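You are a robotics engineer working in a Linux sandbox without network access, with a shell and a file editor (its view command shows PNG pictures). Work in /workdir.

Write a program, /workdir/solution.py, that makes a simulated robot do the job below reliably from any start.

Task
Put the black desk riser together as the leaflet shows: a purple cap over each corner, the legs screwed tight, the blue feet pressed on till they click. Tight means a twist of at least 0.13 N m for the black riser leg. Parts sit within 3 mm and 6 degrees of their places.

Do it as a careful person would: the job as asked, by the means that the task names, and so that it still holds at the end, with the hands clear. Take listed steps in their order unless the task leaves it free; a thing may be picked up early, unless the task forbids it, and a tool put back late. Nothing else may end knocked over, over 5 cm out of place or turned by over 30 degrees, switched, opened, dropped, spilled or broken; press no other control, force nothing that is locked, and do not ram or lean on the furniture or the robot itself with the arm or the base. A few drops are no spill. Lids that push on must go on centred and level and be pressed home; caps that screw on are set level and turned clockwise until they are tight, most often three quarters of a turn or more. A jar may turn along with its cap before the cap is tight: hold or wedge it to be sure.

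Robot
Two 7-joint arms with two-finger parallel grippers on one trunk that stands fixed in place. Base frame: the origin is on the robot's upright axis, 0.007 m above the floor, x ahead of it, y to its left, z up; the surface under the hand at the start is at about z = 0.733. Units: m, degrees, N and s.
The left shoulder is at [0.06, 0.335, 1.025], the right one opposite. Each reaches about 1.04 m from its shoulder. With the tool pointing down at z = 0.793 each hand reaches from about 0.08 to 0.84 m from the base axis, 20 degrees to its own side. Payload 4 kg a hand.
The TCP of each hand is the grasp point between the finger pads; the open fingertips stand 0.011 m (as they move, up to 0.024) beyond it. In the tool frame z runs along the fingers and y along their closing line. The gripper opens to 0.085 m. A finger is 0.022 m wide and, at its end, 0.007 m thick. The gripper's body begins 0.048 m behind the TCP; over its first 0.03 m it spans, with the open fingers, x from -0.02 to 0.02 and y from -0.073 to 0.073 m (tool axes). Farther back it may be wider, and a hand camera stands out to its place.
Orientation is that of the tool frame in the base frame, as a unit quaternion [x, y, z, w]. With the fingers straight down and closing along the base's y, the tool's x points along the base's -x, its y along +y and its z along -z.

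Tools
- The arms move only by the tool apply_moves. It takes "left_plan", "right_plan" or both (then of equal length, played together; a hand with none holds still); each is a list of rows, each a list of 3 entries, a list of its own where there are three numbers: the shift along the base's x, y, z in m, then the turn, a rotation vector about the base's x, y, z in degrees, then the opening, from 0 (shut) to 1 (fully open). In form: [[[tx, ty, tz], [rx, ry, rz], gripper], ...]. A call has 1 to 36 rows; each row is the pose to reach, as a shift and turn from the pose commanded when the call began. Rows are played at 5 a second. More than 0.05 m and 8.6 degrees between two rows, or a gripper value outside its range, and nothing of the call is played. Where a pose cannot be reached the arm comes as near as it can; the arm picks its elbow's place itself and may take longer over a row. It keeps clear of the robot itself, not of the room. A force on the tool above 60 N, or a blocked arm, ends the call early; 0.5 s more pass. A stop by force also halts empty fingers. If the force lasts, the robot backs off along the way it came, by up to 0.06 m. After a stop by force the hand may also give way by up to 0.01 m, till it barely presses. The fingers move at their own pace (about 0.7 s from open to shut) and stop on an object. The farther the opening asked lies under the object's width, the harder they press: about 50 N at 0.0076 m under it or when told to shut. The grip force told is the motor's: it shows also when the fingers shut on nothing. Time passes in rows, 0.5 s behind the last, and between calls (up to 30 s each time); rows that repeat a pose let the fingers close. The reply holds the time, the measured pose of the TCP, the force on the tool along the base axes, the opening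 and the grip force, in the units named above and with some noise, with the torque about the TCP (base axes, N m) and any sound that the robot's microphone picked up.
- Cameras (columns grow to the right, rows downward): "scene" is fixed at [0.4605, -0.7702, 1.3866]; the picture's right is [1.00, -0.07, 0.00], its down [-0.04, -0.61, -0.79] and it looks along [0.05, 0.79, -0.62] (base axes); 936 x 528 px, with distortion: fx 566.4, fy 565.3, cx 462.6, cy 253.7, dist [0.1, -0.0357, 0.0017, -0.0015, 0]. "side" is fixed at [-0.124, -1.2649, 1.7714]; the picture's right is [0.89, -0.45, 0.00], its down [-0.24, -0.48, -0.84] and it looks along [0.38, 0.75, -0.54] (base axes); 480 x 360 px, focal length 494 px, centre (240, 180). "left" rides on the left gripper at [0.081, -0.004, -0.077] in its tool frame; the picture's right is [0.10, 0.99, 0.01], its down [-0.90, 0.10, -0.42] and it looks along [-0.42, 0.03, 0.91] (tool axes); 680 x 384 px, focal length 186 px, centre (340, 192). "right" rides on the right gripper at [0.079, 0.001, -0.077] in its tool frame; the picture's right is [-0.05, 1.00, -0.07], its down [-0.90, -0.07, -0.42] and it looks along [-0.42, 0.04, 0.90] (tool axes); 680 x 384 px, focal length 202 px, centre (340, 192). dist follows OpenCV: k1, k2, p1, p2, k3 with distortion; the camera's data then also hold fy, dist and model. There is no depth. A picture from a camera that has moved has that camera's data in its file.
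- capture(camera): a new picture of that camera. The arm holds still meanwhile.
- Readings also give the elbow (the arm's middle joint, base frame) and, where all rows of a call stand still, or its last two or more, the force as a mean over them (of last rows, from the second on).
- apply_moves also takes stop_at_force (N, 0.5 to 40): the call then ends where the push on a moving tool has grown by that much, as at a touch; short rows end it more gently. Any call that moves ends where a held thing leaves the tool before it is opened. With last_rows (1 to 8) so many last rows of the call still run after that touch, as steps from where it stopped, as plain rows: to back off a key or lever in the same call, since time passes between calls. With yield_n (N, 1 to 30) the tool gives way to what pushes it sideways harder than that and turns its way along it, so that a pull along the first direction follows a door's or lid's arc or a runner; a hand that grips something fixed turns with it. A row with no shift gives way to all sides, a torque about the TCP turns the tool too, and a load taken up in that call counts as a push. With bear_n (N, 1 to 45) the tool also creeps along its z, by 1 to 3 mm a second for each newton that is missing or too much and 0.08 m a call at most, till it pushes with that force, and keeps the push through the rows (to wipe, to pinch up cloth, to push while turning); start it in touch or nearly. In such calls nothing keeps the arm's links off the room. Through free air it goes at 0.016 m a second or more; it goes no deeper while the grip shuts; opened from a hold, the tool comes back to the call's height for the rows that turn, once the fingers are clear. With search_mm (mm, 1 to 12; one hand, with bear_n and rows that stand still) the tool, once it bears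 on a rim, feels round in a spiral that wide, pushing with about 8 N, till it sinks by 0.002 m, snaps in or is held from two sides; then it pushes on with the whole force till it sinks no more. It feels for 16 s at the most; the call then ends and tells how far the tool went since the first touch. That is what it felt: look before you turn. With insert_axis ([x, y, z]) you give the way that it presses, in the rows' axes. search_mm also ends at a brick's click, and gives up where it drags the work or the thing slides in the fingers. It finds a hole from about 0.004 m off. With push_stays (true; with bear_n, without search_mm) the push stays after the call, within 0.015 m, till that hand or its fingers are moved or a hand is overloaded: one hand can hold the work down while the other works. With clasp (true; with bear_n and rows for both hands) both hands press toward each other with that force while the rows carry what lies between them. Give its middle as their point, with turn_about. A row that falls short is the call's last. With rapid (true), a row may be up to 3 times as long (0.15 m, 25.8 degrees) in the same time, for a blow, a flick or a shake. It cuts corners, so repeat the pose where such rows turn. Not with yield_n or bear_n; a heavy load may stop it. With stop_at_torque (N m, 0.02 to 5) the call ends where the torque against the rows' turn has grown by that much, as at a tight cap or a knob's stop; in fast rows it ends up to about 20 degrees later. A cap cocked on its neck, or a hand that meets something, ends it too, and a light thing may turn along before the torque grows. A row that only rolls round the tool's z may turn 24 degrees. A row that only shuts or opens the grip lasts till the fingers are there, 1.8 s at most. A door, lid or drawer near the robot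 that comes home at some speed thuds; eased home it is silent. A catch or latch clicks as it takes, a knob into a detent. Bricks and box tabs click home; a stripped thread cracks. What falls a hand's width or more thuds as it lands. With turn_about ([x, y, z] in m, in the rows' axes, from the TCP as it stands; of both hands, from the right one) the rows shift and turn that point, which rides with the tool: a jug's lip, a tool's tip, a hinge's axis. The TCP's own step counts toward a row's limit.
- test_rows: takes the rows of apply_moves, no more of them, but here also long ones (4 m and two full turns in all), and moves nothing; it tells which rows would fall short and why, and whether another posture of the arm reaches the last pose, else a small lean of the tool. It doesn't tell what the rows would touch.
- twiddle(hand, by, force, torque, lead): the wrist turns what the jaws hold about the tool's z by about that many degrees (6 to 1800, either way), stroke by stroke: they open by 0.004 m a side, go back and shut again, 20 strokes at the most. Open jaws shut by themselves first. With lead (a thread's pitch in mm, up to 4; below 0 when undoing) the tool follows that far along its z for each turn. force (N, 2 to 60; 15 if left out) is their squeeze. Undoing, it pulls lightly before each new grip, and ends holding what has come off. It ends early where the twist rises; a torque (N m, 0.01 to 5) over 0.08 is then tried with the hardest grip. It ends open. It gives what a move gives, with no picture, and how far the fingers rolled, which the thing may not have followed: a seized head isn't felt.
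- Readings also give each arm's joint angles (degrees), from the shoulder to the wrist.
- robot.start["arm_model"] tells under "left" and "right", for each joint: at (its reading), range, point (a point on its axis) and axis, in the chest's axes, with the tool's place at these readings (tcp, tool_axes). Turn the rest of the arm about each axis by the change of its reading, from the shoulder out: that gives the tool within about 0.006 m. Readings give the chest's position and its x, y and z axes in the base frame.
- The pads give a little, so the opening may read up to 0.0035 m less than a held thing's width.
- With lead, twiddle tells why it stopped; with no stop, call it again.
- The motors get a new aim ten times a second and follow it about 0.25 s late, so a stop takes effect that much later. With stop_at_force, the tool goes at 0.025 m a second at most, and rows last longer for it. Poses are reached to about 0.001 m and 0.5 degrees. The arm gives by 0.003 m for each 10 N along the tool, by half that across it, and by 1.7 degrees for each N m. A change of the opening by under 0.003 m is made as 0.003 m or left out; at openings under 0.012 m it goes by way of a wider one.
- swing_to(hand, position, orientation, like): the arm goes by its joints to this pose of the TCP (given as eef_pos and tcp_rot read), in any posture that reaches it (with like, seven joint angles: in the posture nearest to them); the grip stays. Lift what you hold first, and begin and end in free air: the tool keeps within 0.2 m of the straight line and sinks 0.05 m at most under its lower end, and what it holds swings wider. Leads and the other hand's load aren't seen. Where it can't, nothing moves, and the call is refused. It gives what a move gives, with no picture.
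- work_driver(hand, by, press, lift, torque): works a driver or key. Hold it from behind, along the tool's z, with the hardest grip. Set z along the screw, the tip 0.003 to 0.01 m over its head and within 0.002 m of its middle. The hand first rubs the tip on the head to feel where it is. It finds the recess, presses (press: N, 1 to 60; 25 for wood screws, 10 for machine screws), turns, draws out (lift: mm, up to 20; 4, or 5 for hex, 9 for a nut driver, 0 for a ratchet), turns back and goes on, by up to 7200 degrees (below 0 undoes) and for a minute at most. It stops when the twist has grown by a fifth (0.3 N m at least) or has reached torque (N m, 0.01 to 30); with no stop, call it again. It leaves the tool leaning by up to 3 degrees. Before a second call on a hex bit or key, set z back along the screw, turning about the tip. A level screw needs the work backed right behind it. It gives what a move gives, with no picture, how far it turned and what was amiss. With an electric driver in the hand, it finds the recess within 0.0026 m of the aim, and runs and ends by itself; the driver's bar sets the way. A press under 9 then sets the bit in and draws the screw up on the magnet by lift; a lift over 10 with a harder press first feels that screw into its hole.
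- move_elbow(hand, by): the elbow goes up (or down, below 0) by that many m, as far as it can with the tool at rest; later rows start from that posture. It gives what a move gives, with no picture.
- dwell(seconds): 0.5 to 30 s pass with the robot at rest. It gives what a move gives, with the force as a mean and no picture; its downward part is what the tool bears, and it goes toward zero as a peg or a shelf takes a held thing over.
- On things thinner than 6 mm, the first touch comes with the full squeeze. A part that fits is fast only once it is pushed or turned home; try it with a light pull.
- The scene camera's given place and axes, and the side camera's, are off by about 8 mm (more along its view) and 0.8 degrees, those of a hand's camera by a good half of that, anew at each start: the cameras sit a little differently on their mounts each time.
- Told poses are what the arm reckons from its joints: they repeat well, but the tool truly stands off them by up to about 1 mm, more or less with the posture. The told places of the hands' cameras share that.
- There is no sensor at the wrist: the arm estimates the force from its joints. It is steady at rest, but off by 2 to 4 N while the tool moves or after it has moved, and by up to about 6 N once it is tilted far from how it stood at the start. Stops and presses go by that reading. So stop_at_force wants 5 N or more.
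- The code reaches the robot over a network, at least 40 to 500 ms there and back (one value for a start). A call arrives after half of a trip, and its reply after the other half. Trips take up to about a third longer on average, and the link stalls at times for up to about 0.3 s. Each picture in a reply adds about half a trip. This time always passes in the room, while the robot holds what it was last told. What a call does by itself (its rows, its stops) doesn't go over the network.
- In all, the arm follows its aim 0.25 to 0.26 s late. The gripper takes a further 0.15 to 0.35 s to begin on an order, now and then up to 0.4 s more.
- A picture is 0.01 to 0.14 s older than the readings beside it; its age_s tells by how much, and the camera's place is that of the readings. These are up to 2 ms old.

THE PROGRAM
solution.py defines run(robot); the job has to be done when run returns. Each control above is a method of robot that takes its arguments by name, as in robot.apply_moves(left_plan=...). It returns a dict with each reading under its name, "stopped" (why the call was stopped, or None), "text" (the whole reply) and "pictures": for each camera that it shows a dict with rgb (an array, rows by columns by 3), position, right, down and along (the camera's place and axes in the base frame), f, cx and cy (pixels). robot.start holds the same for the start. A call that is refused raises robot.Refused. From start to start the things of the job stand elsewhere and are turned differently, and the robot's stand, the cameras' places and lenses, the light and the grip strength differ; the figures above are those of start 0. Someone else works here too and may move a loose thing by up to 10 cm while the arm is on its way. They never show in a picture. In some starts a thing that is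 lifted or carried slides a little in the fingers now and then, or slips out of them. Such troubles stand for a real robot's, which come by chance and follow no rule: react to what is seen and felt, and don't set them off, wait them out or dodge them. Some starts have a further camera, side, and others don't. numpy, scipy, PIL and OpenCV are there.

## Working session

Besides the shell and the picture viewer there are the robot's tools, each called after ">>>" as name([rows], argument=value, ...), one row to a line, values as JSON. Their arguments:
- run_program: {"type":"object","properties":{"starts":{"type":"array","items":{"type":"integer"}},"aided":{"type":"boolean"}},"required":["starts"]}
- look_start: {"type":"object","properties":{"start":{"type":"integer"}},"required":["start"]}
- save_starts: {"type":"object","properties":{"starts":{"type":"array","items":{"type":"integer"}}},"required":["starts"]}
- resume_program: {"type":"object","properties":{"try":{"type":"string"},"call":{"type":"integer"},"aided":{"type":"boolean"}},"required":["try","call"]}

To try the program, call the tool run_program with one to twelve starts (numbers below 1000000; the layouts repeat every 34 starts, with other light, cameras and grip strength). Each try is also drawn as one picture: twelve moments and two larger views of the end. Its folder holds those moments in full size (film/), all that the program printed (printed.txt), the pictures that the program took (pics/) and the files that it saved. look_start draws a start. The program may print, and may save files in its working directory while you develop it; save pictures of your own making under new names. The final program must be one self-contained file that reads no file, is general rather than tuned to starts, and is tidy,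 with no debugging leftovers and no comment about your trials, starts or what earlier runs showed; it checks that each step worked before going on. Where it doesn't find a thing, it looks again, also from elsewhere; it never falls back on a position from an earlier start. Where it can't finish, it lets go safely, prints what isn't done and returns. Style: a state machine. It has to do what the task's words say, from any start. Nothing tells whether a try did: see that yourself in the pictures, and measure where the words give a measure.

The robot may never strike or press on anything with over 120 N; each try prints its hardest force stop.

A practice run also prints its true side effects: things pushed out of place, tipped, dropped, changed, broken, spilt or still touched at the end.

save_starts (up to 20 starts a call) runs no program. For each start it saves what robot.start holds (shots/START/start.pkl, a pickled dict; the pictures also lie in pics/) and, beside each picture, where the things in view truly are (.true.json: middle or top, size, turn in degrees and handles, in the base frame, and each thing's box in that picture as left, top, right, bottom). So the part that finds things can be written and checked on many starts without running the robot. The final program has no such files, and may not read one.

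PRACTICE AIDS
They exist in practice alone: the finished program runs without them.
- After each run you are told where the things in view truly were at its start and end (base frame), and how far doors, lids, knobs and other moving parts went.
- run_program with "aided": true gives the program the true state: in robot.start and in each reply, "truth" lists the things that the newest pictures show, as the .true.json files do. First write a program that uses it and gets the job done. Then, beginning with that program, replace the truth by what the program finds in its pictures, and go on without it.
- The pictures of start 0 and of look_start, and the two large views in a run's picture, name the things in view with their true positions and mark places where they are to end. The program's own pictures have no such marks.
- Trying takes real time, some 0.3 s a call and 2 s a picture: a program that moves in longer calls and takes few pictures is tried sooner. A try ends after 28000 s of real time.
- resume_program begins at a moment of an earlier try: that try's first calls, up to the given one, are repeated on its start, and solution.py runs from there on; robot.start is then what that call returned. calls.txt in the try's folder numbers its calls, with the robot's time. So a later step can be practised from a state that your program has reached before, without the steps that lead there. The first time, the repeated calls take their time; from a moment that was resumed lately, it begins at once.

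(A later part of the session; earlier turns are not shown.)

View /workdir/runs/034_start5107/film.png

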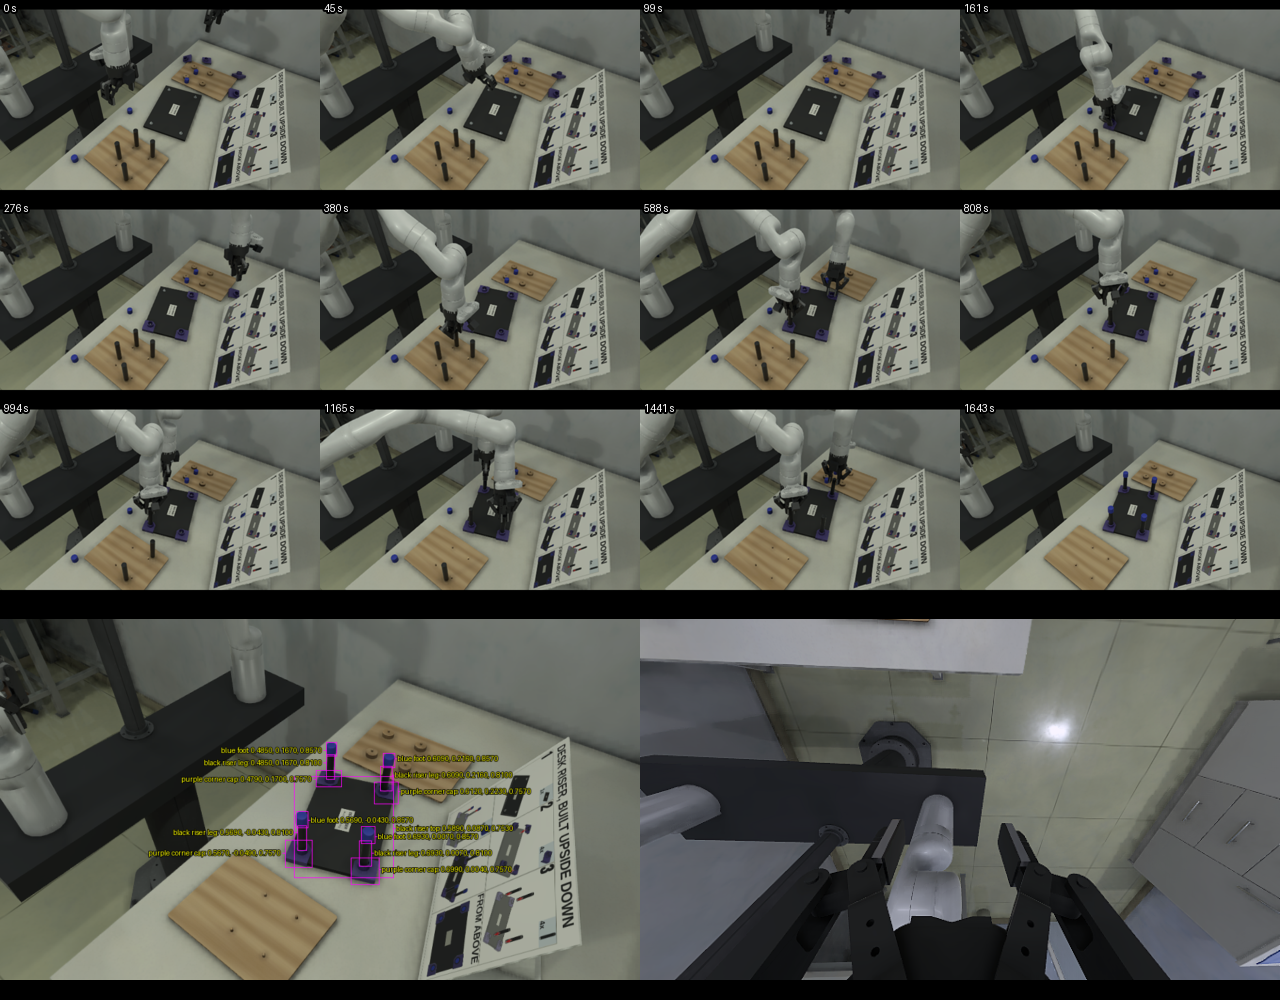

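```bash
cd /workdir && cat src/g_job.py
```

```text
# -------------------------------------------------------------------------------------- the job

ORDER = (CAP, LEG, FOOT)
GLIMPSED, RECOGNISED, CERTAIN = 0.4, 0.5, 0.65  # qualities of a fit
MOST_GAP = {CAP: 0.0045, LEG: 0.006, FOOT: 0.008}  # over the seat, for a part that has gone on
UNSEEN_SLIP = 0.0035  # so far a part may have slid in the fingers without showing it
CLOSE_LOOK = {CAP: 0.088, LEG: 0.135, FOOT: 0.088}
PROBES = MM * np.array([(0, 0), (0, 0), (3, 0), (-3, 0), (0, 2), (0, -2)])
TIGHT = 0.13
TORQUE_DOUBT = 0.35  # by so much the arm's own estimate of a twist may be off
STROKE_PUSH, STROKE_SLOPE, PROOF_STROKE = 27, 0.38, 80
HARDEST_SQUEEZE, HARDEST_PUSH = 0.0085, 45
FEWEST_TURNS, MOST_TURNS = 2, 9
MOST_TROUBLES = 25
MOST_SEARCHES, MOST_INSPECTIONS, MOST_SHOVES, MOST_FASTENINGS = 7, 30, 6, 4  # for each part


class Job:
    """The state machine: each state is a method that returns the next state."""

    def __init__(self, robot):
        self.robot = robot
        self.arms = [Arm(robot, name) for name in ("left", "right")]
        self.world = self.planner = None
        self.part = self.plan = None
        self.views = []
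        self.held = None  # the part's pose in the tool frame while it is gripped
        self.stroke, self.drag, self.turns = None, 0.0, 0.0
        self.placed = self.fastened = False
        self.troubles = self.searches = self.inspections = self.attempts = self.fastenings = 0
        self.doubtful = []  # the kinds of the mounted parts that could not be made fast

    def run(self):
        state = self.find_top
        while state:
            try:
                state = state()
            except (Trouble, self.robot.Refused) as trouble:
                print(f"{state.__name__}: {trouble}")
                self.troubles += 1
                if state == self.finish:
                    state = self.report
                elif state == self.give_up:
                    state = self.finish
                else:
                    state = self.recover if self.troubles < MOST_TROUBLES else self.give_up

    # ---- moving and looking

    def use(self, arm):
        """Makes an arm the working one; the other waits at home."""
        self.arm = self.arms[self.arms[0] is arm]
        if not self.arm.at_home:
            self.travel(self.arm.porch)
            self.arm.swing_home()
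        self.arm = arm

    def travel(self, goal, above=False):
        """Goes up, across and down to a pose, or stays above it where that is not clear."""
        arm = self.arm
        arm.aim = arm.pose
        if self.planner is None:
            return arm.follow(arm.route(arm.aim, goal))
        load = None if self.held is None else (self.part.kind, self.held)
        if above:
            goal = self.planner.crossing(arm, goal, goal, load)[0]
        across = self.planner.crossing(arm, arm.aim, goal, load)
        arm.follow(arm.route(arm.aim, across[0]), across, arm.route(across[-1], goal))

    def look_from(self, place, yaw=0, lean=20):
        """A picture with the TCP at or over a place; yaw counts from the line to the shoulder."""
        self.travel(tool_pose(place, heading(place - self.arm.shoulder) + yaw, lean), above=True)
        return self.arm.look()

    def look_at(self, place, distance, aside=0.0):
        """A picture with the fingers pointing beside a place, leaning as suits the arm."""
        if self.held is None:
            self.arm.opening = 0.07
        leans = np.arange(-40, 56, 5)
        tools = np.array([tool_pose(place, heading(place - self.arm.shoulder), lean)
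                          @ pose((0, aside, -distance)) for lean in leans])
        costs = np.minimum(self.arm.strain(tools), 9) + ((leans - 15) / 30) ** 2
        self.travel(tools[costs.argmin()], above=True)
        return self.arm.look()

    def look_aslant(self, place, way):
        """A picture of a place with the camera off to one side and no finger in between."""
        arm, like = self.arm, self.views[0]
        choices = np.array(list(itertools.product(range(-90, 91, 30), range(-20, 51, 10),
                                                  (0.03, 0.08, 0.13))))
        tools = np.array([arm.within_reach(tool_pose(place + offset * way + 0.16 * UP,
                                                     heading(place - arm.shoulder) + yaw, lean)
                                           @ pose(-arm.mount.told[:3, 3]))
                          for yaw, lean, offset in choices])
        cameras = tools @ arm.mount.told
        choices[:, 2] = (cameras[:, :3, 3] - place) @ way / (way @ way)
        hidden = [np.mean(~like.shows(like.project(place + prism(circle(0.02), 0), camera)))
                  for camera in cameras]
        costs = (np.minimum(arm.strain(tools), 99) + self.planner.straying(tools)
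                 + 12 * np.array(hidden)
                 + norm((choices - (0, 10, 0.13)) / (70, 35, 0.035), axis=1) ** 2)
        self.travel(tools[costs.argmin()], above=True)
        return arm.look()

    def overview(self, top, variant=0):
        """Pictures of the working arm's half of the table; each variant looks from elsewhere."""
        outward, back = -self.arm.side * top[:3, 0], top[:3, 1]
        shift = 0.05 * circle(1, 5)[2 * variant % 5] * (variant > 0)
        self.arm.opening = FULL_OPENING
        return [self.look_from(top[:3, 3] + (out + shift[0]) * outward + (depth + shift[1]) * back
                               + (0.28 - 0.05 * (variant % 2)) * UP, 0, lean)
                for out, depth, lean in [(0.3, -0.15, 22), (0.28, 0.05, 28), (0.08, 0.02, 35),
                                         (0.05, -0.17, 15)]]

    def calibration_views(self, top):
        """Pictures of the top with the working hand turned and leaning in many ways."""
        toward = unit((self.arm.shoulder - top[:3, 3]) * (1, 1, 0))
        return [self.look_from(top[:3, 3] + back * toward + height * UP, yaw, lean)
                for back, height, yaw, lean in [(0.06, 0.2, -100, 0), (0.06, 0.19, -65, 25),
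                                                (0.03, 0.16, 0, 25), (0.06, 0.19, 65, 25),
                                                (0.06, 0.2, 100, 0)]]

    def held_shape(self, view):
        if self.held is None:
            return []
        return placed(self.world.shapes[self.part.kind], view.tool @ self.held)

    def track_top(self, view):
        self.world.track_top(view, self.held_shape(view))

    def take_stock(self, views):
        """Lists the loose parts that the pictures show."""
        world = self.world
        world.loose = []
        for kind, heights in [(LEG, TALL), (LEG, LOW), (CAP, LOW), (FOOT, LOW)]:
            count = len(self.open_corners(kind))
            found = [part for part in world.loose if part.kind == kind]
            if sum(part.quality > CERTAIN for part in found) < count:
                found += world.find_parts(views, kind, heights)
                found.sort(key=lambda part: -part.quality)
                world.loose = ([part for part in world.loose if part.kind != kind]
                               + [part for part in found[:count] if part.quality > GLIMPSED])

    def open_corners(self, kind):
        return [corner for corner, kinds in enumerate(self.world.mounted) if kind not in kinds]

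    def kind_due(self):
        """All caps come before the legs, and all legs before the feet."""
        return next((kind for kind in ORDER if self.open_corners(kind)), None)

    def grips_part(self):
        return (abs(self.arm.read("width") - self.planner.grip_width(self.part)) < 0.0045
                and self.arm.read("grip_force") > 5)

    def check_grip(self):
        if not self.grips_part():
            raise Trouble(f"the {self.part.kind} is not between the fingers")

    def gap(self):
        """How high the held part is over the place where it is to end."""
        return (self.arm.pose @ self.held)[2, 3] - (self.world.top @ self.plan.place)[2, 3]

    def hover(self, plan):
        """Brings a plan's open hand over the uppermost part at its corner."""
        arm, kind = plan.arm, self.world.mounted[plan.corner][-1]
        self.arm, arm.opening = arm, self.planner.width(kind) + JAW_PLAY
        over = rise(HOVER[kind]) @ self.world.top @ plan.place @ plan.pick
        self.travel(over)
        arm.settle(over)

    def enclose(self, plan):
        """Lowers a plan's open hand round the uppermost part at its corner."""
        kind = self.world.mounted[plan.corner][-1]
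        self.hover(plan)
        plan.arm.shift(-HOVER[kind] * UP, step=0.005, stop_at_force=8)
        if apart(plan.arm.pose, self.world.top @ plan.place @ plan.pick) > 0.003:
            raise Trouble(f"the fingers do not get round the mounted {kind}")

    def let_go(self):
        """Takes the load off the hand, opens it a little and lifts it off the part."""
        arm, kind = self.arm, self.part.kind
        arm.relax()
        arm.grip(max(arm.read("width"), self.planner.width(kind)) + JAW_PLAY)
        self.held = None
        arm.shift(HOVER[kind] * UP)

    def push_until_click(self):
        """Pushes down ever harder until there is a click, the fingers slide or it is too hard."""
        arm = self.arm
        height = arm.pose[2, 3]
        for _ in range(12):
            if (arm.clicked or arm.read("ft_force")[2] > HARDEST_PUSH
                    or arm.pose[2, 3] < height - 0.009 or arm.push_down(5)):
                break

    def grip_leg(self, angle):
        """Grips the leg at most an angle before the stroke's end; returns the poses from there."""
        arm, stroke = self.arm, self.stroke
        tools = self.world.top @ self.plan.place @ stroke.grasps
        here = np.argmin([norm(turn_between(arm.aim, tool)) for tool in tools])
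        first = np.argmax(stroke.angles <= angle)
        arm.play(tools[np.linspace(here, first, abs(here - first) + 1, dtype=int)])
        arm.grip(self.planner.width(LEG) - arm.squeeze)
        self.check_grip()
        self.turns += stroke.angles[first] / 360
        return tools[first:]

    def drive_leg(self, path):
        """Aims the hand that grips the leg along a path; returns its downward push at the end."""
        arm = self.arm
        if arm.play([*steps_between(arm.aim, path[0], 0.012), *path]):
            raise Trouble("the leg or the top gave way")
        self.check_grip()
        return (arm.pose[2, 3] - arm.aim[2, 3]) / arm.give

    def free_leg(self):
        self.arm.relax()
        self.arm.grip(self.planner.width(LEG) + 0.009)

    # ---- states: finding things

    def find_top(self):
        """Brings the arms home, finds the top and tunes both cameras on it."""
        views = [arm.look() for arm in self.arms]
        for arm in self.arms:
            arm.swing_home()
        lookouts = list(itertools.product([0.42, 0.54], self.arms))
        while True:
            fits = [fit_top([view], spot_top(view), MM, [10, 8, 5, 3, 2, 2]) for view in views[-2:]]
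            top, size, _, share = max(fits, key=lambda fit: fit[3])
            if share > 0.65:
                break
            if not lookouts:
                print("The riser's top is nowhere to be seen.")
                return self.finish
            ahead, arm = lookouts.pop(0)
            self.use(arm)
            views.append(self.look_from(np.array([ahead, 0.13 * arm.side, 1.08]), 0, 30))
        for arm in self.arms[::-1]:
            self.use(arm)
            views += self.overview(top) + self.calibration_views(top)
        for reaches in ([12, 10, 8, 5], FINE):
            top, size, errors, share = fit_top(views, top, size, reaches)
            for mount, error in errors:
                mount.error = error
        if share < 0.6:
            raise Trouble("the pictures of the top do not agree")
        self.world = World(top, size)
        self.world.find_leaflet(views)
        self.take_stock(views)
        self.planner = Planner(self.world, self.arms)
        return self.choose if len(self.world.loose) == len(ORDER) * len(STUDS) else self.search

    def search(self):
        """Looks over the whole table again."""
        self.searches += 1
        views = []
        for arm in sorted(self.arms, key=lambda arm: arm is not self.arm):
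            self.use(arm)
            views += self.overview(self.world.top, self.searches)
        self.take_stock(views)
        return self.choose

    def choose(self):
        """Picks the next part."""
        kind = self.kind_due()
        if kind is None:
            return self.finish
        parts = [part for part in self.world.loose if part.kind == kind]
        if not parts:
            return self.search if self.searches < MOST_SEARCHES else self.finish
        self.part = min(parts, key=lambda part: part.failures + (part.quality < CERTAIN)
                        + norm(part.pose[:3, 3] - self.arm.shoulder))
        return self.inspect

    def inspect(self):
        """Measures the part from close by and plans its move."""
        part, world = self.part, self.world
        self.inspections += 1
        if self.inspections > MOST_INSPECTIONS:
            return self.give_up
        middle = world.middle(part.kind, part.pose)
        self.use(min(self.arms, key=lambda arm: norm(middle - arm.shoulder)
                     - 0.15 * (arm is self.arm)))
        distance = CLOSE_LOOK[FOOT if lies(part.pose) else part.kind]
        self.views = [self.look_at(middle, distance, aside) for aside in (-0.06, 0.06)]
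        seen = world.recognise(self.views, part.kind, middle)
        if part.kind != CAP and lies(seen.pose) and seen.quality > GLIMPSED:
            way = seen.pose[:3, 2] if part.kind == FOOT else 0.6 * np.cross(UP, seen.pose[:3, 2])
            place = world.middle(part.kind, seen.pose)
            self.views += [self.look_aslant(place, way), self.look_aslant(place, -way)]
            seen = world.recognise(self.views, part.kind, place)
        if seen.quality > GLIMPSED:
            seen = world.right_way_round(self.views, seen)
        if seen.quality < RECOGNISED:
            return self.lose_part
        unmoved = norm(world.middle(part.kind, seen.pose) - middle) < 0.003
        part.sightings = part.sightings * unmoved + 1
        part.pose, part.quality = seen.pose, seen.quality
        if part.kind != CAP and lies(part.pose):
            part.pose = part.pose @ spin(heading(part.pose[2, :2]))
        self.plan = self.planner.plan(part, self.open_corners(part.kind), self.arm)
        return self.shove if self.plan is None or len(part.blocked) > 2 else self.approach

    def lose_part(self):
        print(f"A {self.part.kind} is not where it was.")
        self.world.loose.remove(self.part)
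        return self.search if self.searches < MOST_SEARCHES else self.choose

    # ---- states: moving a part

    def shove(self):
        """Pushes a part that cannot be gripped into the open, with the shut fingers."""
        part = self.part
        if len(part.shoves) == MOST_SHOVES:
            raise Trouble(f"no hand can take the {part.kind}")
        arm, start, way = self.planner.shove(part)
        part.shoves.append(way)
        part.blocked = []
        self.use(arm)
        arm.opening = 0
        self.travel(rise(HOVER[part.kind]) @ start)
        if arm.slide(start, step=0.005, stop_at_force=6):
            arm.shift(0.003 * UP)
        if apart(arm.pose, start) < 0.011:
            arm.shift((SHOVE_GAP + SHOVE) * way, step=0.005, stop_at_force=6)
            moved = max(0, (arm.pose - start)[:3, 3] @ way - SHOVE_GAP)
            part.pose = pose(moved * way) @ part.pose
            arm.shift(-SHOVE_GAP * way)
        arm.shift(HOVER[part.kind] * UP)
        return self.inspect

    def approach(self):
        """Hovers over the part, makes sure that it is still there and lowers the open hand."""
        part, plan, world = self.part, self.plan, self.world
        self.use(plan.arm)
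        arm = self.arm
        arm.opening = self.planner.grip_width(part) + JAW_PLAY
        closing_line = (part.pose @ plan.pick)[:3, 1]
        away = HOVER[part.kind] * unit(UP - closing_line * closing_line[2])
        self.travel(pose(away) @ part.pose @ plan.pick)
        view = arm.look()
        now = world.refine([view], part.kind, part.pose, rough=False)
        if now.quality > RECOGNISED and apart(now.pose, part.pose) < 0.005:
            part.pose = world.refine(self.views + [view], part.kind, part.pose, rough=False).pose
        elif part.sightings < 2:
            return self.inspect
        arm.settle(pose(away) @ part.pose @ plan.pick)
        arm.shift(-away, step=0.005, stop_at_force=7)
        if apart(arm.pose, part.pose @ plan.pick) > 0.003:
            part.blocked.append(closing_line)
            raise Trouble(f"something is in the way beside the {part.kind}")
        return self.pick_up

    def pick_up(self):
        arm, part = self.arm, self.part
        arm.grip(self.planner.grip_width(part) - 0.004 if part.upturned_cap else 0)
        if not self.grips_part():
            part.blocked.append(arm.pose[:3, 1])
            raise Trouble(f"the fingers miss the {part.kind}")
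        self.held = inv(arm.pose) @ part.pose
        self.world.loose.remove(part)
        arm.shift(HOVER[part.kind] * UP, step=0.012)
        self.check_grip()
        self.attempts = 0
        return self.carry

    def carry(self):
        self.travel(rise(HOVER[CAP]) @ self.world.top @ self.plan.place @ inv(self.held))
        self.check_grip()
        return self.align

    def align(self):
        """Measures the held part and the top in one picture and brings the two in line."""
        arm, kind, corner, world = self.arm, self.part.kind, self.plan.corner, self.world
        view = arm.look()
        self.held, _ = world.fit_held(view, kind, self.held)
        if corner is not None:
            self.track_top(view)
            if kind == LEG and world.lacks_cap(view, corner, self.held_shape(view)):
                world.mounted[corner].clear()
                self.plan = self.planner.rest(self.part, arm, self.held)
                raise Trouble("a cap has left its corner")
        probe = arm.pose[:2, :2] @ PROBES[self.attempts]
        arm.settle(pose((*probe, 0.026 if kind == FOOT else 0.02)) @ world.top @ self.plan.place
                   @ inv(self.held))
        self.check_grip()
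        return self.set_down if corner is None else self.insert

    def set_down(self):
        """Rests the part on the top, to be gripped anew."""
        self.arm.shift(-(self.gap() + 0.003) * UP, step=0.003, stop_at_force=5)
        self.part.pose = self.arm.pose @ self.held
        self.part.blocked = []
        self.world.loose.append(self.part)
        self.let_go()
        return self.inspect if self.part.kind == self.kind_due() else self.search

    def insert(self):
        """Lowers the part onto its stud or leg and feels whether it went all the way."""
        arm, kind = self.arm, self.part.kind
        arm.clicked = False
        arm.shift(-(self.gap() + 0.008) * UP, step=0.003, stop_at_force=6)
        if self.gap() > MOST_GAP[kind]:
            self.check_grip()
            arm.feel_round()
        if abs(self.gap()) < MOST_GAP[kind] + UNSEEN_SLIP:
            return self.release
        arm.shift((HOVER[CAP] - self.gap()) * UP)
        self.check_grip()
        self.attempts += 1
        if self.attempts == len(PROBES):
            self.plan = self.planner.rest(self.part, arm, self.held)
            raise Trouble(f"the {kind} does not go on")
        return self.align

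    def release(self):
        """Leaves the part at its corner; a foot is first pushed home in the grip."""
        kind, corner = self.part.kind, self.plan.corner
        if kind == FOOT:
            self.push_until_click()
        self.fastened = self.arm.clicked if kind == FOOT else kind == CAP
        self.turns, self.fastenings = 0.0, 0
        self.world.mounted[corner].append(kind)
        self.placed = True
        self.let_go()
        return self.verify

    # ---- states: making a part fast

    def verify(self):
        """Looks whether the part sits in its place."""
        world, kind, corner = self.world, self.part.kind, self.plan.corner
        for aside in (0.04, -0.06):
            view = self.look_at(world.middle(kind, world.seat(corner, kind)), CLOSE_LOOK[kind],
                                aside)
            self.track_top(view)
            seat = world.seat(corner, kind)
            seen = world.refine([view], kind, seat, rough=False)
            if seen.quality > RECOGNISED and apart(seen.pose, seat) < MOST_GAP[kind]:
                break
        else:
            world.mounted[corner].remove(kind)
            self.placed = False
            raise Trouble(f"the {kind} does not sit at its corner")
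        if not self.fastened:
            self.fastenings += 1
            if self.fastenings <= MOST_FASTENINGS:
                return self.reach_leg if kind == LEG else self.press
            self.doubtful.append(kind)
        self.placed = False
        self.searches = self.inspections = 0
        return self.choose

    def reach_leg(self):
        """Puts one hand round the leg while the other grips the riser at its far end."""
        self.plan, self.stroke = self.planner.stroke(self.plan.corner, self.fastenings < 3)
        brace = self.stroke.brace
        if brace is None:
            self.use(self.plan.arm)
            self.enclose(self.plan)
            return self.try_leg
        for plan in sorted([self.plan, brace], key=lambda plan: plan.arm is not self.arm):
            self.enclose(plan)
        brace.arm.grip(self.planner.width(self.world.mounted[brace.corner][-1]) - 0.002)
        self.arm = self.plan.arm
        return self.try_leg

    def try_leg(self):
        """Measures the twist that the leg bears, with a push and then a short, level stroke.

        The push shows how much the fingers can drag. While the leg follows them, all that drag
        keeps pointing down. Once it is seated they slip round it and sink, and the part of the
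        drag that no longer points down is the twist.
        """
        arm = self.arm
        tools = rise(-STROKE_PUSH * arm.give) @ self.grip_leg(PROOF_STROKE)
        self.drag = self.drive_leg(tools[:1])
        idle = arm.read("torque")[2]
        push = min(self.drive_leg(tools), self.drag)
        twist = arm.read("torque")[2] - idle - TORQUE_DOUBT
        if (self.drag - push) * arm.give > 0.0045:
            twist = self.planner.width(LEG) / 2 * np.sqrt(self.drag ** 2 - push ** 2)
        self.free_leg()
        if twist > TIGHT and self.turns > FEWEST_TURNS:
            self.fastened = True
            return self.leave_leg
        if self.turns > MOST_TURNS:
            self.turns = FEWEST_TURNS
            raise Trouble("the leg does not get tight")
        if self.drag < STROKE_PUSH - 4 and arm.squeeze < HARDEST_SQUEEZE:
            arm.squeeze += 0.0013 if self.drag > 0.6 * STROKE_PUSH else 0.0026
            return self.try_leg
        return self.screw

    def screw(self):
        """Turns the leg clockwise by one stroke, with the fingers dragging down along it."""
        arm, stroke, tools = self.arm, self.stroke, self.grip_leg(360)
        ramp = STROKE_SLOPE * self.planner.width(LEG) / 2 * np.radians(stroke.angles)
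        depth = max(STROKE_PUSH * arm.give, STROKE_PUSH / 2 * arm.give + ramp[0])
        push = self.drive_leg([rise(height - depth) @ tool for height, tool in zip(ramp, tools)])
        resisted = (self.drag - push) * arm.give > 0.003 or arm.read("torque")[2] > 0.7
        drifted = norm((arm.pose - arm.aim)[:2, 3]) > 0.003
        self.free_leg()
        if drifted and stroke.brace is None:
            self.track_top(arm.look())
        return self.try_leg if resisted or self.turns > MOST_TURNS else self.screw

    def leave_leg(self):
        for arm in self.arms:
            arm.withdraw()
        self.use(self.arm)
        return self.verify

    def press(self):
        """Presses the foot home with the tips of the shut fingers."""
        plan = min((self.planner.hold(arm, self.plan.corner) for arm in self.arms),
                   key=lambda plan: plan.cost)
        if np.isinf(plan.cost):
            raise Trouble("no hand can press the foot")
        arm, foot = plan.arm, self.world.top @ plan.place
        self.use(arm)
        self.hover(plan)
        arm.grip(0)
        over = arm.pose
        tip = over @ pose((0.011 * np.clip(-10 * over[2, 0], -1, 1), 0, fingertip(0)))
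        touch = pose((foot @ rise(FOOT_HEIGHT * self.world.size) - tip)[:3, 3]) @ over
        arm.settle(rise(0.012) @ touch)
        arm.clicked = False
        arm.shift(-0.018 * UP, step=0.003, stop_at_force=6)
        self.push_until_click()
        if not arm.clicked and apart(arm.pose, touch) < 0.01:
            arm.bear_down(HARDEST_PUSH)
        self.fastened = arm.clicked
        arm.slide(over)
        return self.verify

    # ---- states: trouble and the end

    def recover(self):
        """Frees the hands, finds the top again and goes on with what is left."""
        world = self.world
        if self.held is not None and not self.grips_part():
            print(f"The {self.part.kind} slipped out of the fingers.")
            self.held = None
        for arm in self.arms:
            if arm is self.arm and self.held is not None:
                arm.shift(HOVER[LEG] * UP)
            else:
                arm.withdraw()
        self.use(self.arm)
        if self.planner is None:
            return self.find_top
        self.track_top(self.look_at(world.top[:3, 3], 0.26, 0.1 * (-1) ** self.troubles))
        self.attempts = 0
        if self.placed:
            return self.verify
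        if self.held is not None:
            return self.carry
        if self.part in world.loose:
            self.part.failures += 1
            return self.choose
        return self.search

    def give_up(self):
        """Puts down what the hand holds."""
        if self.held is not None and self.grips_part():
            self.plan = self.planner.rest(self.part, self.arm, self.held)
            self.carry()
            self.set_down()
        return self.finish

    def finish(self):
        """Takes the hands well clear of the work."""
        self.held = None
        for arm in self.arms:
            arm.withdraw()
        for arm in self.arms:
            self.use(arm)
        return self.report

    def report(self):
        undone = [f"{len(self.open_corners(kind))} corner(s) without a {kind}"
                  for kind in ORDER if self.open_corners(kind)] if self.world else ["everything"]
        if self.placed:
            self.doubtful.append(self.part.kind)
        undone += [f"a {kind} that is not known to be fast" for kind in self.doubtful]
        print("Not done: " + "; ".join(undone) if undone else "The riser is assembled.")


def run(robot):
    Job(robot).run()
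```

```bash
cd /workdir && wc -l runs/034_start*/calls.txt && head -5 runs/034_start5107/calls.txt | cut -c1-250 && cat dev/build.sh && cat dev/extra.py && cat dev/twist.py
```

```text
   771 runs/034_start5100/calls.txt
   816 runs/034_start5102/calls.txt
   777 runs/034_start5104/calls.txt
   736 runs/034_start5106/calls.txt
   922 runs/034_start5107/calls.txt
   754 runs/034_start5108/calls.txt
   760 runs/034_start5109/calls.txt
   824 runs/034_start5113/calls.txt
   786 runs/034_start5116/calls.txt
   784 runs/034_start5128/calls.txt
   834 runs/034_start5132/calls.txt
  8764 total
1 0.1 s capture
2 0.3 s capture
3 2.1 s move_elbow
4 11.6 s swing_to
5 13.3 s move_elbow
#!/bin/bash
cd /workdir; cat src/*.py > solution.py
if [ "$1" != final ]; then cat dev/hooks.py >> solution.py; [ -f dev/extra.py ] && cat dev/extra.py >> solution.py; fi
python3 -c "import ast;ast.parse(open('/workdir/solution.py').read())"; wc -l solution.py

def _drive(j, r, path):
    a = j.arm; L('    stroke %s lean %.0f n %d sq %.1f grip %.0f push %.1f Fz %.1f lag %.1f off %s T %.2f turns %.1f' % (a.name, 180 - tilt(a.pose), len(path), a.squeeze * 1000, a.read('grip_force'), r, a.read('ft_force')[2], (a.pose[2, 3] - a.aim[2, 3]) * 1000, (a.pose - a.aim)[:2, 3] * 1000, a.read('torque')[2], j.turns))
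_wrap(Job, 'drive_leg', _drive)
def _free(j, r):
    if _S['truth'] and _S['state'] == 'try_leg':
        j.arm.look(); T = _S['truth']; leg = j.world.top @ j.plan.place
        L('      true', [(o['foot_top_z'][0], o['yaw'], o['tilt']) for o in T if o['name'] == _NAME[LEG] and norm(np.array(o['centre'][:2]) - leg[:2, 3]) < .03], 'seat %.4f' % leg[2, 3], [(o['centre'][:2], o['yaw']) for o in T if 'top' in o['name']])
_wrap(Job, 'free_leg', _free)
_fr = Arm.feel_round
def feel_round(a):
    j = _S['job']; t = _S['t']; g = j.gap() * 1000; _fr(a)
    L('    felt gap %.1f -> %.1f' % (g, j.gap() * 1000), 'off', ((j.arm.pose @ j.held) - j.world.top @ j.plan.place)[:2, 3] * 1000, 'dt %.0f' % (_S['t'] - t))
Arm.feel_round = feel_round
import glob,re,sys,numpy as np
A=[]
for f in sorted(sum((glob.glob('/workdir/runs/%03d*/dev.txt'%int(r)) for r in sys.argv[1:]),[])):
    L=[l for l in open(f).read().split('\n') if l.startswith(('    stroke','leave_leg'))]; o=[]
    for i,l in enumerate(L):
        if l.startswith('leave_leg'):
            g=lambda l,k: float(re.search(k+r' (-?[\d.]+)',l).group(1))
            a,b=L[i-2],L[i-1]; tw=.0094*np.sqrt(max(g(a,'push')**2-g(b,'push')**2,0)); A.append((tw,g(b,' T'),g(b,' T')-g(a,' T'),g(b,'grip')))
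            o.append('%.2f/%.2f g%d l%d'%(tw,g(b,' T'),g(b,'grip'),g(b,'lean')))
    print(f.split('/')[-2][4:],' | '.join(o))
print(np.percentile(A,[0,10,50,90,100],axis=0).T.round(2))
```

```bash
cd /workdir && cat src/d_arm.py
```

```text
# ---------------------------------------------------------------------------------------- arms

UPPER_ARM, FOREARM, HAND_LENGTH = 0.4207, 0.3144, 0.3095
HAND_MIDDLE = np.array([[0.02, 0, -0.04]])
ARM_GIVE = 1 / 880  # m per N of upward push, for each m between shoulder and hand
FULL_OPENING = 0.085
JAW_PLAY = 0.014  # how much wider than a part the fingers open round it
FLIP = pose(turn=(180, 0, 0))


class Trouble(Exception):
    """A step did not go as planned."""


def tool_pose(place, yaw=0.0, lean=0.0):
    """The tool pointing down with its camera toward yaw; with lean, the fingers point there too."""
    return pose(place, (0, 0, yaw)) @ pose(turn=(0, -lean, 0)) @ FLIP


def steps_between(start, goal, step):
    """Evenly spaced poses on the straight way to a goal, each within one row of the last."""
    change = np.r_[goal[:3, 3] - start[:3, 3], turn_between(start, goal)]
    count = min(30, int(max(norm(change[:3]) / step, norm(change[3:]) / 8)) + 1)
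    return [nudged(start, change * (index + 1) / count) for index in range(count)]


class Arm:
    """One arm with its gripper and camera."""

    def __init__(self, robot, name):
        start = robot.start
        self.robot, self.name, self.reply = robot, name, start
        self.shoulder = (np.array(start["chest position"])
                         + np.array(start["arm_model"][name]["point"][1]) @ start["chest axes"])
        self.side = np.sign(self.shoulder[1])
        self.home = tool_pose((0.25, 0.37 * self.side, 1.1))
        self.porch = pose((0.12, 0, 0)) @ self.home  # nearer home, rows swing the elbow outward
        self.aim = self.pose
        self.opening = FULL_OPENING
        self.squeeze = 0.0028  # how far under a leg's width the fingers shut to turn it
        self.clicked = False
        self.mount = Mount(inv(self.pose) @ camera_pose(start["pictures"][name]))

    def read(self, what):
        return np.array(self.reply[f"{self.name}_{what}"])

    @property
    def pose(self):
        return pose(self.read("eef_pos"), Rotation.from_quat(self.read("tcp_rot")).as_matrix())

    @property
    def at_home(self):
        return apart(self.pose, self.home) < 0.02

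    @property
    def give(self):
        """How far the hand lags behind its aim for each newton that it pushes down."""
        return ARM_GIVE * norm((self.pose[:3, 3] - self.shoulder)[:2])

    def look(self):
        picture = self.robot.capture(camera=self.name)["pictures"][self.name]
        return View(picture, self.mount, self.read("width"))

    def to_wrist(self, tool):
        return tool[..., :3, 3] - HAND_LENGTH * tool[..., :3, 2] - self.shoulder

    def posture(self, tool):
        """With the elbow up: the shoulder-to-wrist span and the wrist's three joint angles."""
        reach, ahead = self.to_wrist(tool), tool[..., :3, 2]
        span = norm(reach, axis=-1)
        length = np.clip(span, 0.15, UPPER_ARM + FOREARM - 0.002)[..., None]
        hinge = unit(np.cross(UP, reach))
        along = (FOREARM ** 2 - UPPER_ARM ** 2 + length ** 2) / (2 * length)
        forearm = unit(along * unit(reach)
                       - np.sqrt(FOREARM ** 2 - along ** 2) * np.cross(unit(reach), hinge))
        bend_axis = unit(np.cross(forearm, ahead))

        def angle(first, second, axis):
            return np.degrees(np.arctan2(np.sum(np.cross(first, second) * axis, -1),
                                         np.sum(first * second, -1)))

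        return (span, angle(hinge, bend_axis, forearm), angle(forearm, ahead, bend_axis),
                angle(-tool[..., :3, 1], bend_axis, ahead))

    def strain(self, tool):
        """A cost that grows toward the arm's limits and is infinite beyond them."""
        span, swivel, bend, roll = self.posture(tool)
        off_column = norm((carry(tool, HAND_MIDDLE) - self.shoulder)[..., 0, :2], axis=-1)
        load = np.stack([(span - 0.685) / 0.037, (0.31 - span) / 0.04, (np.abs(swivel) - 60) / 45,
                         (30 - bend) / 16, (bend - 100) / 13, (np.abs(roll) - 80) / 85,
                         (0.2 - off_column) / 0.035])
        return np.where(load.max(0) > 1, np.inf, np.sum(np.maximum(load, 0) ** 2, 0))

    def within_reach(self, tool):
        """The pose itself, or the same with the wrist leaning in or out as far as it must."""
        if np.isfinite(self.strain(tool)):
            return tool
        leans = np.arange(-60, 61, 1.5)
        turns = np.outer(leans, unit(np.cross(UP, tool[:3, 3] - self.shoulder)))
        tools = np.tile(tool, (len(leans), 1, 1))
        tools[:, :3, :3] = Rotation.from_rotvec(turns, degrees=True).as_matrix() @ tool[:3, :3]
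        return tools[np.argmin(np.abs(leans) + 100 * np.isinf(self.strain(tools)))]

    def winding(self, tool):
        """A pose as place, swing from straight down and yaw, wound as the wrist joint allows."""
        swing = swing_between(-UP, tool[:3, 2])
        yaw = heading((pose(turn=-swing) @ tool)[:3, 0])
        wound = heading(self.to_wrist(tool)) + self.posture(tool)[3]
        return np.r_[tool[:3, 3], swing, wound + wrap(yaw - wound)]

    def route(self, start, goal):
        """Closely spaced poses from one pose to another."""
        first, last = self.winding(start), self.winding(goal)
        count = int(max(norm((last - first)[:3]) / 0.008, norm((last - first)[3:]) / 2)) + 1
        return [self.within_reach(pose(state[:3], state[3:6]) @ tool_pose((0, 0, 0), state[6]))
                for state in np.linspace(first, last, count + 1)]

    def play(self, path, **options):
        """Plays poses as the rows of one call. Returns whether something stopped it."""
        rows = [[(tool[:3, 3] - self.aim[:3, 3]).tolist(), turn_between(self.aim, tool).tolist(),
                 float(np.clip(self.opening / FULL_OPENING, 0, 1))] for tool in path]
        self.reply = self.robot.apply_moves(**{self.name + "_plan": rows}, **options)
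        stopped = bool(self.reply["stopped"])
        self.aim = self.pose if stopped or "out of reach" in self.reply["text"] else path[-1]
        self.clicked |= bool(re.search("heard:.*(snap|click)", self.reply["text"]))
        return stopped

    def right_elbow(self):
        """Raises the elbow if it has swung to the side, as it does when the hand turns."""
        across = self.side * unit(np.cross(UP, self.to_wrist(self.pose)))
        outward = (self.read("elbow") - self.shoulder) @ across
        if not -0.13 < outward < 0.06 or abs(self.read("joint angles")[2]) > 24:
            self.reply = self.robot.move_elbow(hand=self.name, by=0.3)
            self.aim = self.pose

    def follow(self, *routes, retreat=True):
        """Goes along some routes through free air, and back again if it cannot get through."""
        rows = [self.aim]
        for route in routes:
            for tool, after in itertools.pairwise(route):
                if apart(rows[-1], after) > 0.04 or norm(turn_between(rows[-1], after)) > 8:
                    rows += steps_between(rows[-1], tool, 0.04)
            rows += steps_between(rows[-1], route[-1], 0.04) + route[-1:] * (len(route) > 2)
        batch = []
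        for index, tool in enumerate(rows[1:], 2):
            batch.append(tool)
            if index < len(rows) and len(batch) < 12 and norm(turn_between(self.aim, tool)) < 45:
                continue
            if self.play(steps_between(self.aim, batch[0], 0.045) + batch[1:]):
                raise Trouble(f"the {self.name} arm was {self.reply['stopped']}")
            self.right_elbow()
            batch = []
            if apart(self.pose, tool) > 0.015:
                if retreat:
                    reached = np.argmin([apart(self.pose, row) for row in rows[:index]])
                    self.follow([self.aim, *rows[reached::-1]], retreat=False)
                raise Trouble(f"the {self.name} arm did not get where it should")

    def slide(self, goal, step=0.02, rest=0, **options):
        """Goes straight to a pose nearby. Returns whether something stopped it."""
        return self.play(steps_between(self.aim, goal, step) + [goal] * rest, **options)

    def shift(self, way, **options):
        return self.slide(pose(way) @ self.aim, **options)

    def settle(self, goal):
        """Brings the measured pose, not just the commanded one, to a goal; a touch ends it."""
        for _ in range(3):
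            there = apart(self.pose, goal) < 0.0003 and norm(turn_between(self.pose, goal)) < 0.25
            if there or self.slide(goal @ inv(self.pose) @ self.aim, 0.005, 1, stop_at_force=10):
                break

    def feel_round(self):
        """Rubs what the hand holds in a small spiral until it sinks."""
        self.play([self.aim], bear_n=9, search_mm=4, insert_axis=[0, 0, -1])
        self.aim = self.pose

    def push_down(self, force):
        """Pushes harder by about a force. Returns whether the arm gave up."""
        return self.shift(force * self.give * self.pushing_way(), step=0.003, rest=1)

    def bear_down(self, force):
        """Pushes with a force that takes more lag than plain rows allow."""
        self.play([self.aim] * 10, bear_n=force, insert_axis=self.pushing_way().tolist())
        self.aim = self.pose

    def pushing_way(self):
        """Where to aim so that a leaning hand pushes straight down and not also ahead."""
        return unit(-UP - 0.22 * self.pose[:3, 2] * (1, 1, 0))

    def relax(self):
        """Stops pushing down."""
        self.shift((self.pose[2, 3] - self.aim[2, 3]) * UP)

    def grip(self, opening):
        self.opening = opening
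        self.play([self.aim])

    def withdraw(self):
        """Lets go of whatever the fingers grip and lifts the hand off it."""
        if not self.at_home:
            self.slide(self.pose)
            if self.opening < self.read("width") - MM or self.read("grip_force") > 5:
                self.grip(self.read("width") + JAW_PLAY)
            self.shift(0.055 * UP)
            self.right_elbow()

    def swing_home(self):
        """Draws the elbow in and goes home by the joints, which unwinds wrist and shoulder."""
        self.right_elbow()
        self.reply = self.robot.swing_to(
            hand=self.name, position=self.home[:3, 3].tolist(),
            orientation=Rotation.from_matrix(self.home[:3, :3]).as_quat().tolist(),
            like=[0, -15, 0, 105, 0, 90, 0])
        self.aim = self.pose
        if not self.at_home:
            raise Trouble(f"the {self.name} arm did not get home")
```

```bash
cd /workdir && dev/build.sh && cat dev/hooks.py | head -80
```

```text
2038 solution.py


# ======================= development hooks (not part of the final program)
import pickle, time, traceback
_LOG = open('dev.txt', 'w'); _TR = []; _EV = []; _S = dict(truth=None, n=0, job=None, state='', calls=0)
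_NAME = {CAP: 'purple corner cap', LEG: 'black riser leg', FOOT: 'blue foot'}
np.set_printoptions(precision=1, suppress=True, linewidth=200)
def L(*a): print(*a, file=_LOG, flush=True)
class _Robot:
    def __init__(s, r): s._r = r; s.start = r.start; s.Refused = r.Refused
    def __getattr__(s, n):
        f = getattr(s._r, n)
        def g(**k):
            r = f(**k); _S['calls'] += 1
            if r.get('truth'): _S['truth'] = r['truth']
            if 't' in r: _S['t'] = r['t']
            if 'left_elbow' in r: _TR.append(dict(call=_S['calls'], name=n, state=_S['state'], args=k, **{a: b for a, b in r.items() if a not in ('pictures', 'truth', 'text')}))
            x = [l[:330] for l in r['text'].split('\n') if l and not l.startswith(('t:', 'left_', 'right_', 'chest', 'left joints allow', 'right joints allow', 'stops so far')) and 'changed by as much' not in l]
            if n == 'move_elbow': L('      elbow')
            elif x and n != 'capture': L('      !', n, x)
            return r
        return g
def _err(W, kind, frame):
    if not _S['truth']: return ''
    c = (frame @ pose(np.array((4.8, 4.8, 3) if kind == CAP else (0, 0, HEIGHT[kind] / 2)) * W.size))[:3, 3]
    O = [o for o in _S['truth'] if o['name'] == _NAME[kind]]
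    if not O: return 'no truth'
    o = min(O, key=lambda o: norm(c - o['centre']))
    return 'err %s tilt %.0f/%s' % ((c - o['centre']) * 1000, tilt(frame), o.get('tilt')) + (' yaw %.0f' % wrap(heading(frame[:3, 0]) - o['yaw']) if kind == CAP else '')
def _wrap(cls, name, after):
    f = getattr(cls, name)
    def g(self, *a, **k):
        r = f(self, *a, **k); after(self, r, *a, **k); return r
    g.__name__ = name; setattr(cls, name, g)
def _look(a, v):
    v.call = _S['calls']; j = _S['job']; W = j.world
    _EV.append(dict(call=v.call, hand=a.name, width=float(v.width), told=a.mount.told, error=a.mount.error, state=_S['state'], held=j.held,
                    part=j.part and (j.part.kind, j.part.pose), truth=_S['truth'],
                    world=W and dict(top=W.top, size=W.size, table=W.table, leaflet=W.leaflet, mounted=[list(m) for m in W.mounted], loose=[(p.kind, p.pose) for p in W.loose])))
_wrap(Arm, 'look', _look)
_wrap(Job, 'take_stock', lambda j, r, v: [L('    stock', p.kind, p.pose[:3, 3] * 1000, 'q%.2f tilt %.0f' % (p.quality, tilt(p.pose))) for p in j.world.loose])
_wrap(World, 'recognise', lambda W, p, *a, **k: _S['state'] not in ('find_top', 'search') and L('    recognise q%.2f' % p.quality, p.pose[:3, 3] * 1000, 'tilt %.0f' % tilt(p.pose), _err(W, p.kind, p.pose)))
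_wrap(World, 'refine', lambda W, p, v, kind, g, rough=True: rough or _S['state'] not in ('approach', 'verify') or L('    refine', len(v), 'q%.2f' % p.quality, (p.pose - g)[:3, 3] * 1000, _err(W, p.kind, p.pose)))
_wrap(World, 'hollowness', lambda W, r, *a: r is not None and L('    hollow %.2f' % r))
_wrap(World, 'fit_held', lambda W, r, v, kind, e: L('    held q%.2f' % r[1], (r[0] - e)[:3, 3] * 1000, turn_between(e, r[0]), _err(W, kind, v.tool @ r[0])))
def _plan(P, p, part, *a):
    if p: L('    plan %.1f' % p.cost, p.arm.name, 'corner', p.corner, 'pitch %.0f' % (180 - tilt(p.pick)), 'pick', np.array(p.arm.posture(part.pose @ p.pick)) * [1000, 1, 1, 1], 'place', np.array(p.arm.posture(P.world.top @ p.place @ p.pick)) * [1000, 1, 1, 1])
_wrap(Planner, 'plan', _plan)
_tt = Job.track_top
def _track(j, *a, **k):
    old = j.world.top; r = _tt(j, *a, **k); new = j.world.top
    L('    top moved', (new - old)[:3, 3] * 1000, '%.1f' % turn_between(old, new)[2]); return r
Job.track_top = _track
def _state(name):
    f = getattr(Job, name)
    def g(j):
        _S['state'] = name; t = time.process_time()
        name == 'screw' or L('%s %s call %d t %.0f real %.0f' % (name, j.part.kind if j.part else '', _S['calls'], _S.get('t', 0), time.time() - _S['t0']))
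        try: r = f(j)
        except Exception as e:
            L('   TROUBLE', repr(e)); raise
        if name in ('insert', 'set_down') and j.held is not None: L('    gap %.1f' % (j.gap() * 1000), 'off', ((j.arm.pose @ j.held) - j.world.top @ j.plan.place)[:2, 3] * 1000, 'F', j.arm.read('ft_force'))
        if name == 'pick_up': L('    width %.1f of %.1f' % (j.arm.read('width') * 1000, j.planner.width(j.part.kind) * 1000), j.arm.read('grip_force'), j.arm.read('joint angles'))
        if name == 'verify': L('    seat', _err(j.world, j.part.kind, j.world.seat(j.plan.corner, j.part.kind)))
        return r
    g.__name__ = name; setattr(Job, name, g)
_wrap(Job, 'push_until_click', lambda j, r: L('    pushed', j.arm.clicked, 'F', j.arm.read('ft_force'), 'lag %.1f' % ((j.arm.pose - j.arm.aim)[2, 3] * 1000), j.held is not None and 'gap %.1f' % (j.gap() * 1000)))
_names = [n for n, f in vars(Job).items() if callable(f)]
for _n in _names[_names.index('find_top'):]: _state(_n)
def run(robot):
    _S['t0'] = time.time(); j = _S['job'] = Job(_Robot(robot))
    try: j.run()
    except Exception: L(traceback.format_exc()); print(traceback.format_exc()[-600:])
    finally: pickle.dump(_EV, open('ev.pkl', 'wb')); pickle.dump(_TR, open('trace.pkl', 'wb'))
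```

>>> run_program(starts=[5107])

```text
start 5107: the program ran to its end; ended at 1334 s after 769 calls; force stops 0; side effects: none; picture: runs/035_start5107/film.png
truly, at the start (base frame, m): black riser top middle [0.594, 0.094, 0.753], turned -74.0 degrees; purple corner cap middle [0.715, 0.506, 0.755], turned -114.0 degrees; purple corner cap middle [0.52, 0.512, 0.756], turned 30.0 degrees; purple corner cap middle [0.758, 0.36, 0.755], turned 118.0 degrees; purple corner cap middle [0.429, 0.45, 0.759], turned 24.0 degrees; black riser leg middle [0.668, -0.153, 0.804], turned -80.0 degrees; blue foot middle [0.533, 0.377, 0.763], turned -85.0 degrees; black riser leg middle [0.652, -0.278, 0.804], turned 145.0 degrees; blue foot middle [0.532, 0.289, 0.763], turned 123.0 degrees; black riser leg middle [0.591, -0.156, 0.804], turned -109.0 degrees; blue foot middle [0.442, -0.039, 0.754], turned 89.0 degrees; black riser leg middle [0.577, -0.236, 0.804], turned -54.0 degrees; blue foot middle [0.445, -0.34, 0.754], turned 173.0 degrees; leg board middle [0.592, -0.217, 0.751], turned -89.0 degrees; corner cap board middle [0.587, 0.369, 0.757], turned -87.0 degrees
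truly, at the end (base frame, m): black riser top middle [0.599, 0.096, 0.753], turned -73.0 degrees; purple corner cap middle [0.633, 0.229, 0.757], turned 16.0 degrees; purple corner cap middle [0.701, 0.004, 0.757], turned -73.0 degrees; purple corner cap middle [0.497, 0.188, 0.757], turned 106.0 degrees; purple corner cap middle [0.565, -0.037, 0.757], turned -164.0 degrees; black riser leg middle [0.63, 0.223, 0.81], turned -122.0 degrees; blue foot middle [0.63, 0.223, 0.857], turned -68.0 degrees; black riser leg middle [0.503, 0.185, 0.81], turned 149.0 degrees; blue foot middle [0.503, 0.185, 0.857], turned 50.0 degrees; black riser leg middle [0.567, -0.031, 0.81], turned -89.0 degrees; blue foot middle [0.567, -0.031, 0.857], turned 105.0 degrees; black riser leg middle [0.695, 0.007, 0.81], turned -50.0 degrees; blue foot middle [0.695, 0.007, 0.857], turned -79.0 degrees
The riser is assembled.
```

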